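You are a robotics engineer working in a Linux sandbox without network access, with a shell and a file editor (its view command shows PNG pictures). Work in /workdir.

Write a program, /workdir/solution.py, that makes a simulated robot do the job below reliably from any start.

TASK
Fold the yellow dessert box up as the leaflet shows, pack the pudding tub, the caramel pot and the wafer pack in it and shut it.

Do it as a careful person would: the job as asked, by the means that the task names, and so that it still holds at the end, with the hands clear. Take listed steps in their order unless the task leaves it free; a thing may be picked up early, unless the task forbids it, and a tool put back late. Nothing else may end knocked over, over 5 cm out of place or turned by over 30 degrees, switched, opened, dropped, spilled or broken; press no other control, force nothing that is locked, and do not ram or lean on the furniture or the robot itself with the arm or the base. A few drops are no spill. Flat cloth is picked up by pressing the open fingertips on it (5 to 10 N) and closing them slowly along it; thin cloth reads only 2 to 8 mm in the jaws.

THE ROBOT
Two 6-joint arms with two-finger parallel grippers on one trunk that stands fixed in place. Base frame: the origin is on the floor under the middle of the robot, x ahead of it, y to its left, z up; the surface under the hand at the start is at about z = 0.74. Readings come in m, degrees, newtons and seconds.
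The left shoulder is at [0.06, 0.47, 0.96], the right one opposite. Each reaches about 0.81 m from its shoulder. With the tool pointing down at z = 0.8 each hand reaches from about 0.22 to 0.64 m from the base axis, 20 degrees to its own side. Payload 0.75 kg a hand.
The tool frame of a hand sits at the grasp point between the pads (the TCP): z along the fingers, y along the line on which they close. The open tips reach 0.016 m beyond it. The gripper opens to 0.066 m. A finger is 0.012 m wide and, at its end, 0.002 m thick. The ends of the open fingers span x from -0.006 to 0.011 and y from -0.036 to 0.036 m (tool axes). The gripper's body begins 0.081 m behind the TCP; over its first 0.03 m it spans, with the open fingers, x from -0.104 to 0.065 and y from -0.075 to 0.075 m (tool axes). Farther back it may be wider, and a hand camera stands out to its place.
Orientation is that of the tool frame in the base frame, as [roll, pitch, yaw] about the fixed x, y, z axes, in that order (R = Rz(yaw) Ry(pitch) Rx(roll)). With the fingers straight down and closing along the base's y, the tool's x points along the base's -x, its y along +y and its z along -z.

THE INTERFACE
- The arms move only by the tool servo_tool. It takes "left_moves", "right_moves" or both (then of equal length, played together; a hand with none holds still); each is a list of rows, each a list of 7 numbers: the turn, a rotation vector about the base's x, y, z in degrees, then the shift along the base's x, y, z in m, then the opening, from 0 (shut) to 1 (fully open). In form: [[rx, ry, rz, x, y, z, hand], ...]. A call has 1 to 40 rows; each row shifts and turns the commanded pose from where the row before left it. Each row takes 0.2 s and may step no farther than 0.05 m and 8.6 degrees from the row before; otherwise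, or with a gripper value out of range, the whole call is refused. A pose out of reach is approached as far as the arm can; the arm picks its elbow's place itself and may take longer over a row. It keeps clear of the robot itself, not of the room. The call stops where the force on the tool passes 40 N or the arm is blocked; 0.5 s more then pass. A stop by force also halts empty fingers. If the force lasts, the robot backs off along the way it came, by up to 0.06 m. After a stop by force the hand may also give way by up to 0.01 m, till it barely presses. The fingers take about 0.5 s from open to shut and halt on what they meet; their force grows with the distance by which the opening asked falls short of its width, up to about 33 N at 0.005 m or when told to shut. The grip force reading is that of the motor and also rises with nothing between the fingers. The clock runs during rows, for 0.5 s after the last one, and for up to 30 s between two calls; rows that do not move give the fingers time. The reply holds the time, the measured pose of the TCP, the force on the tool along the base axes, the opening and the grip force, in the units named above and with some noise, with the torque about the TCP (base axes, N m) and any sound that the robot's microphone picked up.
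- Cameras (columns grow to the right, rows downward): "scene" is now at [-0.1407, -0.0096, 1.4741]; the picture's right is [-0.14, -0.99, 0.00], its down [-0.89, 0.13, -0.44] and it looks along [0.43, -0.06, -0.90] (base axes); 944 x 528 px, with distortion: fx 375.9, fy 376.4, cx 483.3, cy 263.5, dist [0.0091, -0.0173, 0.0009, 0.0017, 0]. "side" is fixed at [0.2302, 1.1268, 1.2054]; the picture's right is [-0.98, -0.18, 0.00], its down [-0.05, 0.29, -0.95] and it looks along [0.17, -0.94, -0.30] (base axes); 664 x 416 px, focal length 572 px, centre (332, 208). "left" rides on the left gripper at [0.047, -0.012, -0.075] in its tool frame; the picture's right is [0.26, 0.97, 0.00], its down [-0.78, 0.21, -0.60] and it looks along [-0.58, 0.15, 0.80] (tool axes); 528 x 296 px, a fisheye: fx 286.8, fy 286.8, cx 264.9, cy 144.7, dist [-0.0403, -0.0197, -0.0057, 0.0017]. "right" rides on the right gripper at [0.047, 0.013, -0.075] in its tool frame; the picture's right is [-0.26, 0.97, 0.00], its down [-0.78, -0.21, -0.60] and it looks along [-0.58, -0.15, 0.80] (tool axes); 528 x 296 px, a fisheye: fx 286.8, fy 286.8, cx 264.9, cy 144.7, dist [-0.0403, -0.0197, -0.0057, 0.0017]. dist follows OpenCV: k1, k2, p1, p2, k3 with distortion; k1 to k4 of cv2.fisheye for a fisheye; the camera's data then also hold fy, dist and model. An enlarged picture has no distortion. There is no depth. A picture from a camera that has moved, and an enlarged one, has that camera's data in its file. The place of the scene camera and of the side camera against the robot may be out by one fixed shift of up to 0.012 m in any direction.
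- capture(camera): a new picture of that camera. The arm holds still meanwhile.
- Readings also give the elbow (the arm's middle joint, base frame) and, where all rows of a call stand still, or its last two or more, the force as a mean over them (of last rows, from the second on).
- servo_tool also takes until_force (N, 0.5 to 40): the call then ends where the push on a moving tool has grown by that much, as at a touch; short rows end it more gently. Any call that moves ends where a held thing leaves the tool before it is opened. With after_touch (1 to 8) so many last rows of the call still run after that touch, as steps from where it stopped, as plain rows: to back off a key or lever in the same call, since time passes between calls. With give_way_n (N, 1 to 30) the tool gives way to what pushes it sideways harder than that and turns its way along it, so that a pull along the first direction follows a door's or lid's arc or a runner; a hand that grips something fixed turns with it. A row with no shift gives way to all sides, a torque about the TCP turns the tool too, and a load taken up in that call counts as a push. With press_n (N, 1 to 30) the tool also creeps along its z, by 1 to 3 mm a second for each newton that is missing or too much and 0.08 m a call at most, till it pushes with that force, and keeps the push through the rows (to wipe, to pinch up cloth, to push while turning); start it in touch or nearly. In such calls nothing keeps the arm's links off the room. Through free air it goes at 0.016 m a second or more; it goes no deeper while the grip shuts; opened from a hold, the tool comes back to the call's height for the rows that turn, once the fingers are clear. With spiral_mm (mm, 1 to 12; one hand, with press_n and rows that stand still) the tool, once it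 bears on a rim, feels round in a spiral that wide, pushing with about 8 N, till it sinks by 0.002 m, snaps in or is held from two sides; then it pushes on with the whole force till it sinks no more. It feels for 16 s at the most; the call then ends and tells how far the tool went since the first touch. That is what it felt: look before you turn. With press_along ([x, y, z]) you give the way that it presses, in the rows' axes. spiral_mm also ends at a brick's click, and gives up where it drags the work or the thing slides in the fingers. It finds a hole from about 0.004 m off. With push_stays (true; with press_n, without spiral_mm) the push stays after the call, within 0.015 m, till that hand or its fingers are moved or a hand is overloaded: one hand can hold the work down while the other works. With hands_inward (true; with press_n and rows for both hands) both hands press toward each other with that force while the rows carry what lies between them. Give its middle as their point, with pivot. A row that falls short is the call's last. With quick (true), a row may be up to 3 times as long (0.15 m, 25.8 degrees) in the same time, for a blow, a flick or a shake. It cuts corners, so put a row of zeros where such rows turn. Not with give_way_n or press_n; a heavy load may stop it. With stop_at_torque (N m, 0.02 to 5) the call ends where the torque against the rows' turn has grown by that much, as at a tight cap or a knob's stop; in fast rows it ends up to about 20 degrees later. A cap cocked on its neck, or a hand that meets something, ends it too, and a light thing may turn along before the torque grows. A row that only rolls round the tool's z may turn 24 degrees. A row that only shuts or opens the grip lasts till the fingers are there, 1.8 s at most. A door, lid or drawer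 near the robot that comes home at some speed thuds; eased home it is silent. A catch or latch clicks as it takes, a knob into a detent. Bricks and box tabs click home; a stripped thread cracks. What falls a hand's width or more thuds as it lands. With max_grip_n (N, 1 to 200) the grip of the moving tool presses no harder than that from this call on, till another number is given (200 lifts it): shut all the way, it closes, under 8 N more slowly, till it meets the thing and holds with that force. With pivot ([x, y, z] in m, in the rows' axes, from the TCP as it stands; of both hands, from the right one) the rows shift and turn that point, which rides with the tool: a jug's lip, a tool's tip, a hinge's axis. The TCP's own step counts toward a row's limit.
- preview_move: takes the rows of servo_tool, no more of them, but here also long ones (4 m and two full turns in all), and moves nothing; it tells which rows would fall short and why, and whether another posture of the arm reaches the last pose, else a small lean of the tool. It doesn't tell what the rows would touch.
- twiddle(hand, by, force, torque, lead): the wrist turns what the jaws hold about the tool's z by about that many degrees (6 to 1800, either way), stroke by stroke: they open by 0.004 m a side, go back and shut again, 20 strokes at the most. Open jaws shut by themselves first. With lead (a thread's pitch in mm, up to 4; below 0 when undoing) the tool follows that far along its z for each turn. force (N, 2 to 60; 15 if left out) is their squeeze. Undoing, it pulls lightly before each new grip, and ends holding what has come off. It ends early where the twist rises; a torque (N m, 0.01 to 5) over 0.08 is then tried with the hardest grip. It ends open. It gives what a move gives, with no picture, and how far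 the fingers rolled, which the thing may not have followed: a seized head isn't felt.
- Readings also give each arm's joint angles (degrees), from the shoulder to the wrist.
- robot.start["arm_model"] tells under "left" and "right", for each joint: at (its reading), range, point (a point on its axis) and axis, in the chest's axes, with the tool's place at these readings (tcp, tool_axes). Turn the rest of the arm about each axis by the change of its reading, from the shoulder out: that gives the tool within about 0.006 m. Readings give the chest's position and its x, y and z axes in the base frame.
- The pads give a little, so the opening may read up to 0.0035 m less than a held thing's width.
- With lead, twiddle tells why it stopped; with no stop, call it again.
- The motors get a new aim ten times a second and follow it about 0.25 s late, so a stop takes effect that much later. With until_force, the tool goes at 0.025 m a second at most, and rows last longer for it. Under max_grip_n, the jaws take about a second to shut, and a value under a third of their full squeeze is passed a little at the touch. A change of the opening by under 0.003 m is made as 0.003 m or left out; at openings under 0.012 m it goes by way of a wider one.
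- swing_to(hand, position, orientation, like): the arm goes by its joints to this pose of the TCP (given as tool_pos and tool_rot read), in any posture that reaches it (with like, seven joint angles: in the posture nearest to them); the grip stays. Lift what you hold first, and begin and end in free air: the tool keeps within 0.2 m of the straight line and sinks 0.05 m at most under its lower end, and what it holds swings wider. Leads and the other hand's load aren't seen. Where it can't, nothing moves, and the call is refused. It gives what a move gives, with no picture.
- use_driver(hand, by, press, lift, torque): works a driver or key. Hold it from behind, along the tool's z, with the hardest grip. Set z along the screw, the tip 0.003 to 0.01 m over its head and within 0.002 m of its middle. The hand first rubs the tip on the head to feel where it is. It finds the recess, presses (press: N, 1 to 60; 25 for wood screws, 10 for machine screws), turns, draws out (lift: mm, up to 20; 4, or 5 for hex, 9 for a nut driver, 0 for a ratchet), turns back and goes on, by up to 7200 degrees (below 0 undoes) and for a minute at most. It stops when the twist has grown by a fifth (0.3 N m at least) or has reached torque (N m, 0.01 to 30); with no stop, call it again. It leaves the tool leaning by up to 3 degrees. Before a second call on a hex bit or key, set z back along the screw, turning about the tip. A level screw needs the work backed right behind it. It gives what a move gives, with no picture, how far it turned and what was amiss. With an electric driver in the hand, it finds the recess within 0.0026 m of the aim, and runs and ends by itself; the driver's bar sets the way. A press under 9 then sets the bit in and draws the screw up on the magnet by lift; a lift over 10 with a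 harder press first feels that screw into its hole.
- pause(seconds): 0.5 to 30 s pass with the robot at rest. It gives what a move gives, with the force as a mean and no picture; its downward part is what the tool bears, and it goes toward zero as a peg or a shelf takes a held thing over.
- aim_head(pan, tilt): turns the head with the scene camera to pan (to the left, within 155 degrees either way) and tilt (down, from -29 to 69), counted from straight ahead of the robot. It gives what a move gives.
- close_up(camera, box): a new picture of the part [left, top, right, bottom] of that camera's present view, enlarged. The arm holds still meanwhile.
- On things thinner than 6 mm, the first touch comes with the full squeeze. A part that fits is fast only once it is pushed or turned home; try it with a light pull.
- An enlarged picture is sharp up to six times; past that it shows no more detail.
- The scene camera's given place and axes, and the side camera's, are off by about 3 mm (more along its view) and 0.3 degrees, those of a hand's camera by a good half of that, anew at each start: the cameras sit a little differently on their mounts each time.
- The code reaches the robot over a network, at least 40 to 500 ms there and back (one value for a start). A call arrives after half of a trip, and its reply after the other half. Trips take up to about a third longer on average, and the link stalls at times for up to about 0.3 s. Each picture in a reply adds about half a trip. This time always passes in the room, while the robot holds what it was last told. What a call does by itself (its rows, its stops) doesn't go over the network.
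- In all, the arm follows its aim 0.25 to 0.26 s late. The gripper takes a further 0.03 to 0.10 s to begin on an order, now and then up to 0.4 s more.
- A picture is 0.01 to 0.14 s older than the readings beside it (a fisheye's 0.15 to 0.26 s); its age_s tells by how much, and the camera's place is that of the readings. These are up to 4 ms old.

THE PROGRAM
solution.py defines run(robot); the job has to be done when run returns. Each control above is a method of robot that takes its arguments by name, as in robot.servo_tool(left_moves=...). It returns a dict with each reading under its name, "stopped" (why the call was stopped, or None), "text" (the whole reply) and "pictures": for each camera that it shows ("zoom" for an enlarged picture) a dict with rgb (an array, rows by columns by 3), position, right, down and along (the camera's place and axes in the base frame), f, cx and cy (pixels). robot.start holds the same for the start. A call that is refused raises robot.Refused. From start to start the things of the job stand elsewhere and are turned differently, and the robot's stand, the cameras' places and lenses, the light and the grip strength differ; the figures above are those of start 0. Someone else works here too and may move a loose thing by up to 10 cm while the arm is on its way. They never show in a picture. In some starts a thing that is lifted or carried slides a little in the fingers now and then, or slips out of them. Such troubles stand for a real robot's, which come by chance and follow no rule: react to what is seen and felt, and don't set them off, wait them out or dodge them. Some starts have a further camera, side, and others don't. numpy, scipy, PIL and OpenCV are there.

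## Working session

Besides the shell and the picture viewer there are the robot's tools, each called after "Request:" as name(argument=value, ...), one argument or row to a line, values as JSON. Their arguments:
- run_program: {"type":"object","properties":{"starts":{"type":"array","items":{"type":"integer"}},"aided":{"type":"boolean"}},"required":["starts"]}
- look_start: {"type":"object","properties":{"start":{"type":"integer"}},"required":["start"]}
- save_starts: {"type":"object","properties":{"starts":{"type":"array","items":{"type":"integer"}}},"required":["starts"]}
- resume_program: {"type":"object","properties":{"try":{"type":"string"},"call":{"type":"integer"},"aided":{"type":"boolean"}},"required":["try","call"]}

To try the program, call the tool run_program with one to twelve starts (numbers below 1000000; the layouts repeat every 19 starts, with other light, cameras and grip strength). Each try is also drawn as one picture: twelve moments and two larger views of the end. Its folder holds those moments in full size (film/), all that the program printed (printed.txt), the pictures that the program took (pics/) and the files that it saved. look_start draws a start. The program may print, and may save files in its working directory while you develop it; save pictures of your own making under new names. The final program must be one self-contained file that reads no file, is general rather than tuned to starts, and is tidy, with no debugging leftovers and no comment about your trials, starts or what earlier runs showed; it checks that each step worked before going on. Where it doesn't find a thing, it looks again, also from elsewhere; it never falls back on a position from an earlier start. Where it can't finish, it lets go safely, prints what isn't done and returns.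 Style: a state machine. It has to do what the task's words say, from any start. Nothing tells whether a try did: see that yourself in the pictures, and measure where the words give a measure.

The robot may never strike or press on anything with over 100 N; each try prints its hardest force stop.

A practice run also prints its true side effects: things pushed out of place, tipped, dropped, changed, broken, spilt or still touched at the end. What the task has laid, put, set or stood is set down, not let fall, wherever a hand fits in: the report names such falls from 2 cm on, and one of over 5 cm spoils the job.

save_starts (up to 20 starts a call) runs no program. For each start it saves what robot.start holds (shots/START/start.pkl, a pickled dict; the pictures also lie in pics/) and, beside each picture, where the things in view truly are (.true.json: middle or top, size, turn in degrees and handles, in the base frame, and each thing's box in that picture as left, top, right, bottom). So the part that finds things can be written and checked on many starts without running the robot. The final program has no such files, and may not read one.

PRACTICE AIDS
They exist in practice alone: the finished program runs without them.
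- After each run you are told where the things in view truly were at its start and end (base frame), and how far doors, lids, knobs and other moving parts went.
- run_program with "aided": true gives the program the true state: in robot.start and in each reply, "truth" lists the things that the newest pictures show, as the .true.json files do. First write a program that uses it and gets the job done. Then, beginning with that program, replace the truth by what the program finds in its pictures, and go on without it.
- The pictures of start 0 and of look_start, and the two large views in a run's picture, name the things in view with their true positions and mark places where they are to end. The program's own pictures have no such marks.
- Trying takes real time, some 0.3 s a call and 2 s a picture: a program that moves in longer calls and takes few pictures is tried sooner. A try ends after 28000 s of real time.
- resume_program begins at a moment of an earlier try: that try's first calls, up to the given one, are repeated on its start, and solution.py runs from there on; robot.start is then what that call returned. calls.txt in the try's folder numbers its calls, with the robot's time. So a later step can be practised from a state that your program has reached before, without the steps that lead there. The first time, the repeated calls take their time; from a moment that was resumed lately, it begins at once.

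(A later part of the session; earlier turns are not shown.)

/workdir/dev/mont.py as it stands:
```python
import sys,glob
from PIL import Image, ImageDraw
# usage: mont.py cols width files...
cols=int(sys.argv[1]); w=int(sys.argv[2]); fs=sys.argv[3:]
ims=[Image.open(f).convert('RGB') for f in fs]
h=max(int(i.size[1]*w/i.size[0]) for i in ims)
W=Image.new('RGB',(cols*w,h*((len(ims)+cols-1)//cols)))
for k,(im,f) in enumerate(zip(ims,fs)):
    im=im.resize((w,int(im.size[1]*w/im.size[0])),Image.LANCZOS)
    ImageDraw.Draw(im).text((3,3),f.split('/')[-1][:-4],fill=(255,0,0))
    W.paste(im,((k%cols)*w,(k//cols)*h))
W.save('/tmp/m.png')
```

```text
truly, at the start (base frame, m): yellow dessert box middle [0.493, -0.149, 0.757], turned 179.0 degrees; pudding tub middle [0.417, 0.075, 0.772], turned 164.0 degrees; yellow dessert box inside top [0.493, -0.151, 0.759], turned 179.0 degrees; caramel pot middle [0.411, 0.222, 0.772], turned 12.0 degrees; wafer pack middle [0.488, 0.105, 0.772], turned 97.0 degrees; yellow dessert box right side middle [0.378, -0.147, 0.757], turned to 0.0 degrees (shut 90.0, open 0.0); yellow dessert box right front ear middle [0.379, -0.055, 0.757], turned to -0.0 degrees (shut 90.0, open 0.0); yellow dessert box right back ear middle [0.376, -0.237, 0.757], turned to 0.0 degrees (shut 90.0, open 0.0); yellow dessert box front wall middle [0.495, -0.058, 0.757], turned to -0.0 degrees (shut 90.0, open 0.0); white prep board middle [0.493, -0.151, 0.748], turned -91.0 degrees; yellow dessert box wall top middle [0.495, -0.031, 0.757], turned to -0.0 degrees (shut 90.0, open 0.0); yellow dessert box back wall middle [0.492, -0.24, 0.757], turned to -0.0 degrees (shut 90.0, open 0.0); yellow dessert box inner wall middle [0.495, -0.004, 0.757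], turned to 0.0 degrees (shut 90.0, open 0.0); yellow dessert box right lid wing middle [0.386, -0.326, 0.757], turned to 0.0 degrees (shut 90.0, open 0.0); yellow dessert box lid middle [0.491, -0.325, 0.757], turned to 0.0 degrees (shut 90.0, open 0.0); yellow dessert box left side middle [0.609, -0.151, 0.757], turned to 0.0 degrees (shut 90.0, open 0.0)
truly, at the end (base frame, m): yellow dessert box middle [0.427, 0.05, 0.757], turned -179.0 degrees; pudding tub middle [0.374, 0.045, 0.775], turned 165.0 degrees; yellow dessert box inside top [0.427, 0.048, 0.759], turned -179.0 degrees; caramel pot middle [0.43, 0.023, 0.775], turned 10.0 degrees; wafer pack middle [0.473, 0.04, 0.775], turned 91.0 degrees; yellow dessert box right front ear middle [0.364, 0.112, 0.782], turned to 89.6 degrees (shut 90.0, open 0.0); yellow dessert box wall top middle [0.426, 0.113, 0.806], turned to 88.9 degrees (shut 90.0, open 0.0); yellow dessert box front wall middle [0.426, 0.117, 0.782], turned to 89.4 degrees (shut 90.0, open 0.0); yellow dessert box inner wall middle [0.426, 0.109, 0.782], turned to 90.2 degrees (shut 90.0, open 0.0); yellow dessert box lid flap middle [0.426, 0.105, 0.78], turned to 84.7 degrees (shut 90.0, open 0.0); white prep board middle [0.493, -0.15, 0.748], turned -91.0 degrees; yellow dessert box left front ear middle [0.488, 0.114, 0.782], turned to 89.6 degrees (shut 90.0, open 0.0); yellow dessert box right side middle [0.335, 0.049, 0.782], turned to 89.8 degrees (shut 90.0, open 0.0); yellow dessert box right lid wing middle [0.34, 0.044, 0.785], turned to 91.1 degrees (shut 90.0, open 0.0); yellow dessert box lid middle [0.427, 0.043, 0.803], turned to 95.0 degrees (shut 90.0, open 0.0)
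truly, parts that move: yellow dessert box right side turns from 90 (shut) to 0 (open) degrees: 0 at the start, -4.7 to 146 on the way, 89.8 at the end; yellow dessert box right front ear turns from 90 (shut) to 0 (open) degrees: -0 at the start, -25.9 to 140.4 on the way, 89.6 at the end; yellow dessert box right back ear turns from 90 (shut) to 0 (open) degrees: 0 at the start, -25.9 to 170.9 on the way, 94.1 at the end; yellow dessert box front wall turns from 90 (shut) to 0 (open) degrees: -0 at the start, -0 to 90.9 on the way, 89.4 at the end; yellow dessert box wall top turns from 90 (shut) to 0 (open) degrees: -0 at the start, -0 to 96.5 on the way, 88.9 at the end; yellow dessert box back wall turns from 90 (shut) to 0 (open) degrees: -0 at the start, -3.4 to 90.7 on the way, 90.7 at the end; yellow dessert box inner wall turns from 90 (shut) to 0 (open) degrees: 0 at the start, 0 to 109.3 on the way, 90.2 at the end; yellow dessert box right lid wing turns from 90 (shut) to 0 (open) degrees: 0 at the start, 0 to 172 on the way, 91.1 at the end
clear_space: the caramel pot is no longer where it was
The box is folded, packed and shut.

start 266: the program ran to its end; ended at 1066 s after 447 calls; force stops 0; side effects: none; picture: runs/129_start266/film.png
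truly, at the start (base frame, m): yellow dessert box middle [0.397, -0.026, 0.757], turned 180.0 degrees; pudding tub middle [0.434, 0.217, 0.772], turned -55.0 degrees; yellow dessert box inside top [0.397, -0.028, 0.759], turned 180.0 degrees; caramel pot middle [0.306, 0.31, 0.772], turned 4.0 degrees; wafer pack middle [0.524, 0.146, 0.772], turned -74.0 degrees; yellow dessert box back wall middle [0.396, -0.117, 0.757], turned to -0.0 degrees (shut 90.0, open 0.0); yellow dessert box right side middle [0.281, -0.025, 0.757], turned to 0.0 degrees (shut 90.0, open 0.0); yellow dessert box right back ear middle [0.28, -0.115, 0.757], turned to 0.0 degrees (shut 90.0, open 0.0); white prep board middle [0.397, -0.028, 0.748], turned -90.0 degrees; yellow dessert box front wall middle [0.397, 0.065, 0.757], turned to -0.0 degrees (shut 90.0, open 0.0); yellow dessert box lid middle [0.395, -0.202, 0.757], turned to 0.0 degrees (shut 90.0, open 0.0); yellow dessert box right lid wing middle [0.29, -0.204, 0.757], turned to 0.0 degrees (shut 90.0, open 0.0); yellow dessert box right front ear middle [0.282, 0.067, 0.757], turned to -0.0 degrees (shut 90.0, open 0.0); yellow dessert box wall top middle [0.398, 0.092, 0.757], turned to -0.0 degrees (shut 90.0, open 0.0); yellow dessert box left side middle [0.512, -0.027, 0.757], turned to 0.0 degrees (shut 90.0, open 0.0); yellow dessert box left back ear middle [0.511, -0.117, 0.757], turned to 0.0 degrees (shut 90.0, open 0.0)
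truly, at the end (base frame, m): yellow dessert box middle [0.392, 0.005, 0.757], turned -179.0 degrees; pudding tub middle [0.342, 0.001, 0.775], turned -54.0 degrees; yellow dessert box inside top [0.392, 0.003, 0.759], turned -179.0 degrees; caramel pot middle [0.392, -0.022, 0.775], turned 4.0 degrees; wafer pack middle [0.437, -0.005, 0.775], turned -87.0 degrees; yellow dessert box wall top middle [0.391, 0.068, 0.806], turned to 88.4 degrees (shut 90.0, open 0.0); yellow dessert box right front ear middle [0.329, 0.067, 0.782], turned to 89.6 degrees (shut 90.0, open 0.0); yellow dessert box front wall middle [0.391, 0.072, 0.782], turned to 89.4 degrees (shut 90.0, open 0.0); yellow dessert box inner wall middle [0.391, 0.064, 0.782], turned to 90.7 degrees (shut 90.0, open 0.0); yellow dessert box right back ear middle [0.328, -0.059, 0.782], turned to 89.4 degrees (shut 90.0, open 0.0); yellow dessert box lid flap middle [0.391, 0.06, 0.782], turned to 85.6 degrees (shut 90.0, open 0.0); yellow dessert box back wall middle [0.392, -0.063, 0.782], turned to 87.5 degrees (shut 90.0, open 0.0); yellow dessert box left front ear middle [0.454, 0.069, 0.782], turned to 89.6 degrees (shut 90.0, open 0.0)
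truly, parts that move: yellow dessert box back wall turns from 90 (shut) to 0 (open) degrees: -0 at the start, -3.4 to 90.7 on the way, 87.5 at the end; yellow dessert box right side turns from 90 (shut) to 0 (open) degrees: 0 at the start, 0 to 145.9 on the way, 89.7 at the end; yellow dessert box right back ear turns from 90 (shut) to 0 (open) degrees: 0 at the start, -25.4 to 169.3 on the way, 89.4 at the end; yellow dessert box front wall turns from 90 (shut) to 0 (open) degrees: -0 at the start, -0 to 91.1 on the way, 89.4 at the end; yellow dessert box lid turns from 90 (shut) to 0 (open) degrees: 0 at the start, 0 to 94.1 on the way, 94.1 at the end; yellow dessert box right lid wing turns from 90 (shut) to 0 (open) degrees: 0 at the start, -0.2 to 172 on the way, 94.1 at the end; yellow dessert box right front ear turns from 90 (shut) to 0 (open) degrees: -0 at the start, -25.4 to 141 on the way, 89.6 at the end; yellow dessert box wall top turns from 90 (shut) to 0 (open) degrees: -0 at the start, -0 to 96.6 on the way, 88.4 at the end
The box is folded, packed and shut.

start 267: the program ran to its end; ended at 1134 s after 505 calls; force stops 0; side effects: none; picture: runs/129_start267/film.png
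truly, at the start (base frame, m): yellow dessert box middle [0.442, -0.135, 0.757], turned 179.0 degrees; pudding tub middle [0.34, 0.157, 0.772], turned -145.0 degrees; yellow dessert box inside top [0.442, -0.137, 0.759], turned 179.0 degrees; caramel pot middle [0.569, 0.186, 0.772], turned -88.0 degrees; wafer pack middle [0.444, 0.1, 0.772], turned -139.0 degrees; yellow dessert box right side middle [0.326, -0.134, 0.757], turned to 0.0 degrees (shut 90.0, open 0.0); yellow dessert box right front ear middle [0.327, -0.042, 0.757], turned to -0.0 degrees (shut 90.0, open 0.0); yellow dessert box right back ear middle [0.326, -0.224, 0.757], turned to 0.0 degrees (shut 90.0, open 0.0); yellow dessert box front wall middle [0.443, -0.044, 0.757], turned to -0.0 degrees (shut 90.0, open 0.0); white prep board middle [0.442, -0.137, 0.748], turned -91.0 degrees; yellow dessert box wall top middle [0.443, -0.017, 0.757], turned to -0.0 degrees (shut 90.0, open 0.0); yellow dessert box inner wall middle [0.444, 0.01, 0.757], turned to 0.0 degrees (shut 90.0, open 0.0); yellow dessert box back wall middle [0.441, -0.226, 0.757], turned to -0.0 degrees (shut 90.0, open 0.0); yellow dessert box right lid wing middle [0.335, -0.313, 0.757], turned to 0.0 degrees (shut 90.0, open 0.0); yellow dessert box left side middle [0.558, -0.137, 0.757], turned to 0.0 degrees (shut 90.0, open 0.0); yellow dessert box lid middle [0.44, -0.312, 0.757], turned to 0.0 degrees (shut 90.0, open 0.0)
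truly, at the end (base frame, m): yellow dessert box middle [0.391, 0.006, 0.757], turned -177.0 degrees; pudding tub middle [0.34, -0.005, 0.775], turned -142.0 degrees; yellow dessert box inside top [0.391, 0.004, 0.759], turned -177.0 degrees; caramel pot middle [0.395, -0.025, 0.775], turned -85.0 degrees; wafer pack middle [0.439, -0.009, 0.775], turned -87.0 degrees; white prep board middle [0.442, -0.136, 0.748], turned -91.0 degrees; yellow dessert box wall top middle [0.388, 0.069, 0.806], turned to 84.1 degrees (shut 90.0, open 0.0); yellow dessert box right front ear middle [0.326, 0.066, 0.782], turned to 89.6 degrees (shut 90.0, open 0.0); yellow dessert box front wall middle [0.388, 0.073, 0.782], turned to 89.4 degrees (shut 90.0, open 0.0); yellow dessert box right back ear middle [0.329, -0.06, 0.782], turned to 90.0 degrees (shut 90.0, open 0.0); yellow dessert box inner wall middle [0.388, 0.065, 0.783], turned to 95.0 degrees (shut 90.0, open 0.0); yellow dessert box back wall middle [0.394, -0.062, 0.782], turned to 87.6 degrees (shut 90.0, open 0.0); yellow dessert box lid flap middle [0.388, 0.061, 0.78], turned to 84.6 degrees (shut 90.0, open 0.0); yellow dessert box left front ear middle [0.45, 0.072, 0.782], turned to 89.6 degrees (shut 90.0, open 0.0)
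truly, parts that move: yellow dessert box right side turns from 90 (shut) to 0 (open) degrees: 0 at the start, -0.1 to 145.6 on the way, 89.8 at the end; yellow dessert box right front ear turns from 90 (shut) to 0 (open) degrees: -0 at the start, -24.5 to 144.5 on the way, 89.6 at the end; yellow dessert box right back ear turns from 90 (shut) to 0 (open) degrees: 0 at the start, -24.5 to 169.7 on the way, 90 at the end; yellow dessert box front wall turns from 90 (shut) to 0 (open) degrees: -0 at the start, -0 to 90.7 on the way, 89.4 at the end; yellow dessert box wall top turns from 90 (shut) to 0 (open) degrees: -0 at the start, -0 to 96.4 on the way, 84.1 at the end; yellow dessert box inner wall turns from 90 (shut) to 0 (open) degrees: 0 at the start, 0 to 109.5 on the way, 95 at the end; yellow dessert box back wall turns from 90 (shut) to 0 (open) degrees: -0 at the start, -3.4 to 90.7 on the way, 87.6 at the end; yellow dessert box right lid wing turns from 90 (shut) to 0 (open) degrees: 0 at the start, 0 to 172 on the way, 92 at the end
The box is folded, packed and shut.

start 268: the program ran to its end; ended at 1107 s after 484 calls; force stops 0; side effects: none; picture: runs/129_start268/film.png
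truly, at the start (base frame, m): yellow dessert box middle [0.442, -0.163, 0.757], turned 180.0 degrees; pudding tub middle [0.337, 0.179, 0.772], turned -54.0 degrees; yellow dessert box inside top [0.442, -0.165, 0.759], turned 180.0 degrees; caramel pot middle [0.503, 0.067, 0.772], turned -61.0 degrees; wafer pack middle [0.466, 0.203, 0.772], turned 122.0 degrees; yellow dessert box right side middle [0.327, -0.163, 0.757], turned to 0.0 degrees (shut 90.0, open 0.0); white prep board middle [0.442, -0.165, 0.748], turned -90.0 degrees; yellow dessert box back wall middle [0.442, -0.254, 0.757], turned to -0.0 degrees (shut 90.0, open 0.0); yellow dessert box right back ear middle [0.327, -0.253, 0.757], turned to 0.0 degrees (shut 90.0, open 0.0); yellow dessert box front wall middle [0.442, -0.073, 0.757], turned to -0.0 degrees (shut 90.0, open 0.0); yellow dessert box right front ear middle [0.327, -0.071, 0.757], turned to -0.0 degrees (shut 90.0, open 0.0); yellow dessert box wall top middle [0.442, -0.045, 0.757], turned to -0.0 degrees (shut 90.0, open 0.0); yellow dessert box inner wall middle [0.443, -0.018, 0.757], turned to 0.0 degrees (shut 90.0, open 0.0); yellow dessert box left side middle [0.558, -0.164, 0.757], turned to 0.0 degrees (shut 90.0, open 0.0); yellow dessert box lid middle [0.442, -0.34, 0.757], turned to 0.0 degrees (shut 90.0, open 0.0); yellow dessert box right lid wing middle [0.337, -0.342, 0.757], turned to 0.0 degrees (shut 90.0, open 0.0)
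truly, at the end (base frame, m): yellow dessert box middle [0.389, 0.002, 0.757], turned -179.0 degrees; pudding tub middle [0.339, 0.0, 0.775], turned -54.0 degrees; yellow dessert box inside top [0.389, 0.001, 0.759], turned -179.0 degrees; caramel pot middle [0.391, -0.022, 0.775], turned -60.0 degrees; wafer pack middle [0.436, -0.006, 0.775], turned 93.0 degrees; white prep board middle [0.442, -0.165, 0.748], turned -90.0 degrees; yellow dessert box wall top middle [0.388, 0.066, 0.806], turned to 81.3 degrees (shut 90.0, open 0.0); yellow dessert box right front ear middle [0.326, 0.065, 0.782], turned to 89.6 degrees (shut 90.0, open 0.0); yellow dessert box right back ear middle [0.326, -0.062, 0.782], turned to 89.8 degrees (shut 90.0, open 0.0); yellow dessert box front wall middle [0.388, 0.069, 0.782], turned to 89.5 degrees (shut 90.0, open 0.0); yellow dessert box back wall middle [0.39, -0.065, 0.782], turned to 87.6 degrees (shut 90.0, open 0.0); yellow dessert box inner wall middle [0.388, 0.062, 0.783], turned to 97.8 degrees (shut 90.0, open 0.0); yellow dessert box lid flap middle [0.389, 0.057, 0.781], turned to 85.1 degrees (shut 90.0, open 0.0); yellow dessert box left front ear middle [0.451, 0.067, 0.782], turned to 89.6 degrees (shut 90.0, open 0.0); yellow dessert box left back ear middle [0.455, -0.06, 0.782], turned to 89.8 degrees (shut 90.0, open 0.0)
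truly, parts that move: yellow dessert box right side turns from 90 (shut) to 0 (open) degrees: 0 at the start, 0 to 147.2 on the way, 89.8 at the end; yellow dessert box back wall turns from 90 (shut) to 0 (open) degrees: -0 at the start, -3.4 to 90.7 on the way, 87.6 at the end; yellow dessert box right back ear turns from 90 (shut) to 0 (open) degrees: 0 at the start, -28.2 to 171.6 on the way, 89.8 at the end; yellow dessert box front wall turns from 90 (shut) to 0 (open) degrees: -0 at the start, -0 to 90.7 on the way, 89.5 at the end; yellow dessert box right front ear turns from 90 (shut) to 0 (open) degrees: -0 at the start, -28.2 to 138.1 on the way, 89.6 at the end; yellow dessert box wall top turns from 90 (shut) to 0 (open) degrees: -0 at the start, -0 to 96.4 on the way, 81.3 at the end; yellow dessert box inner wall turns from 90 (shut) to 0 (open) degrees: 0 at the start, 0 to 109.9 on the way, 97.8 at the end; yellow dessert box left side turns from 90 (shut) to 0 (open) degrees: 0 at the start, 0 to 145.3 on the way, 89.8 at the end
The box is folded, packed and shut.
```

```bash
cd /workdir/dev; ls ../runs/129_start257/film; python mont.py 4 470 $(for s in $(seq 257 268); do ls ../runs/129_start$s/pics/*zoom.png | tail -1; done); for s in $(seq 257 268); do echo -n "$s: "; tr '\n' '|' < ../runs/129_start$s/printed.txt; echo; done; md5sum ../solution.py final_v11.txt
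```

```text
00_0s.png
01_39s.png
02_87s.png
03_127s.png
04_182s.png
05_259s.png
06_365s.png
07_508s.png
08_702s.png
09_826s.png
10_967s.png
11_1106s.png
257: The box is folded, packed and shut.|
258: pack: the caramel pot is no longer where it was|The box is folded, packed and shut.|
259: pack: the wafer pack is no longer where it was|The box is folded, packed and shut.|
260: The box is folded, packed and shut.|
261: The box is folded, packed and shut.|
262: The box is folded, packed and shut.|
263: pack: the wafer pack is no longer where it was|The box is folded, packed and shut.|
264: The box is folded, packed and shut.|
265: clear_space: the caramel pot is no longer where it was|The box is folded, packed and shut.|
266: The box is folded, packed and shut.|
267: The box is folded, packed and shut.|
268: The box is folded, packed and shut.|
388e69bf6f1d0c141c9f37e5337f5c9f  ../solution.py
388e69bf6f1d0c141c9f37e5337f5c9f  final_v11.txt
```

View /tmp/m.png

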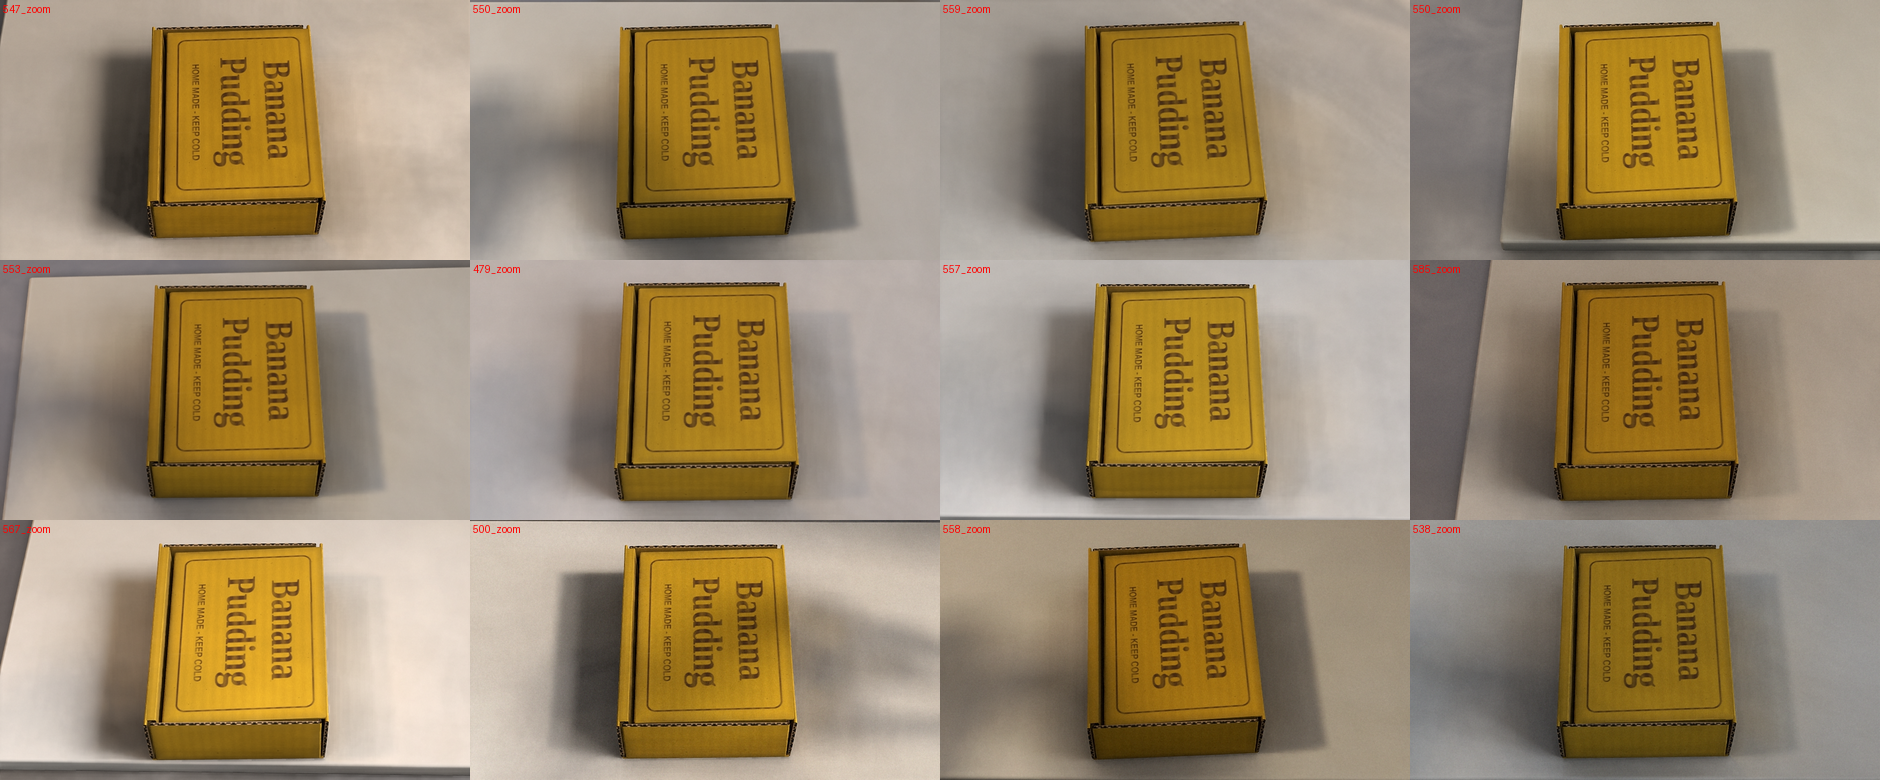

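View /workdir/runs/129_start258/film.png

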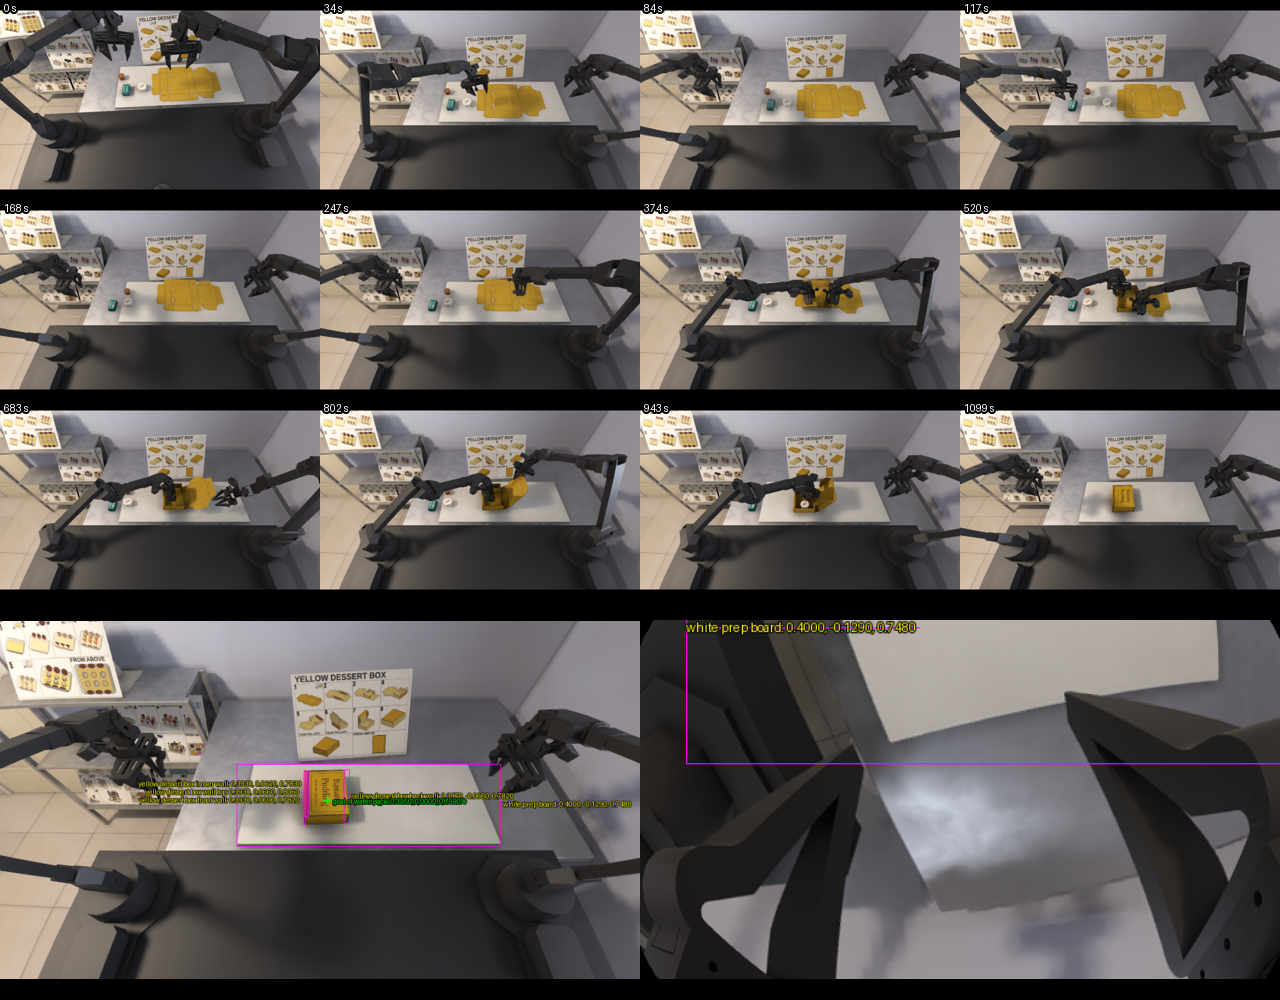

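```bash
cd /workdir && grep -n '#' solution.py | grep -v '^[0-9]*:# ----' | cut -c1-170; echo; grep -niE 'start [0-9]|trial|earlier run|debug|todo|truth|\.json|pickle|open\(' solution.py; grep -n 'print(' solution.py; python -m pyflakes solution.py
```

```text
65:JOINTS = [0, 1, 3, 4, 5, 6]  # the readings of the six joints that move
66:STIFFNESS = np.array([43, 265, 227, 10, 37, 10.4])  # N m for each radian that a joint is off its aim
67:FRICTION = np.radians([0.18, 0.65, 0.39, 0.14, 0.1, 0.25])  # how far a joint stops short of its aim
68:SAG = np.radians([0, -0.17, -0.16, -0.9, -0.5, 0])  # for each N m of the arm's own weight
69:LAG = np.array([0.05, 0, 0, 0.58, 0.08, 0.03])  # seconds by which a joint trails the quickest
71:REACH, HAND_LENGTH = 0.6, 0.216  # from the shoulder to the wrist, and from there to the TCP
350:NEAR, FAR = -1, 1  # the signs of u on the two sides of the box
597:    # How large the errors may be: first for a hand (see Arm.correct), then for the blank, the scene camera and both hands.
913:        self.loose = []  # the creases that may have moved since the last look
914:        self.missed_at = []  # the places where a thing was missed just before it was to be taken
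1103:        tilt = min(tilt, np.interp(edge[0], [0.24, 0.26, 0.28, 0.3], [5, 12, 17, 35]))  # the robot's own deck is close
1237:    else:  # creased already: the rim stands higher, so the finger keeps to the inner wall's face, where it cannot jam
1394:    else:  # raised before: if it were pushed higher up, the lid would bend till its wings jam on the back ears
1458:# The places in the tray (u, v) in the order of packing. They leave the front of the tray free for the flap to swing into.
1459:# To keep the fingers off what is there already, the hand is twisted by some degrees, or the last mm are slid from the front.
1833:    # The states, in their order.

1702:            print('The box is folded, packed and shut.')
1704:            print(f'Not done: {self.state.replace("_", " ")} and all that follows ({reason}).')
1720:            print(f'{self.state}: {setback}')
python3.13: No module named pyflakes
```

```bash
cd /workdir && md5sum solution.py dev/final_v11.txt && python -c "import solution; print(callable(solution.run))" && ls runs | tail -3
```

```text
388e69bf6f1d0c141c9f37e5337f5c9f  solution.py
388e69bf6f1d0c141c9f37e5337f5c9f  dev/final_v11.txt
True
129_start266
129_start267
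129_start268
```

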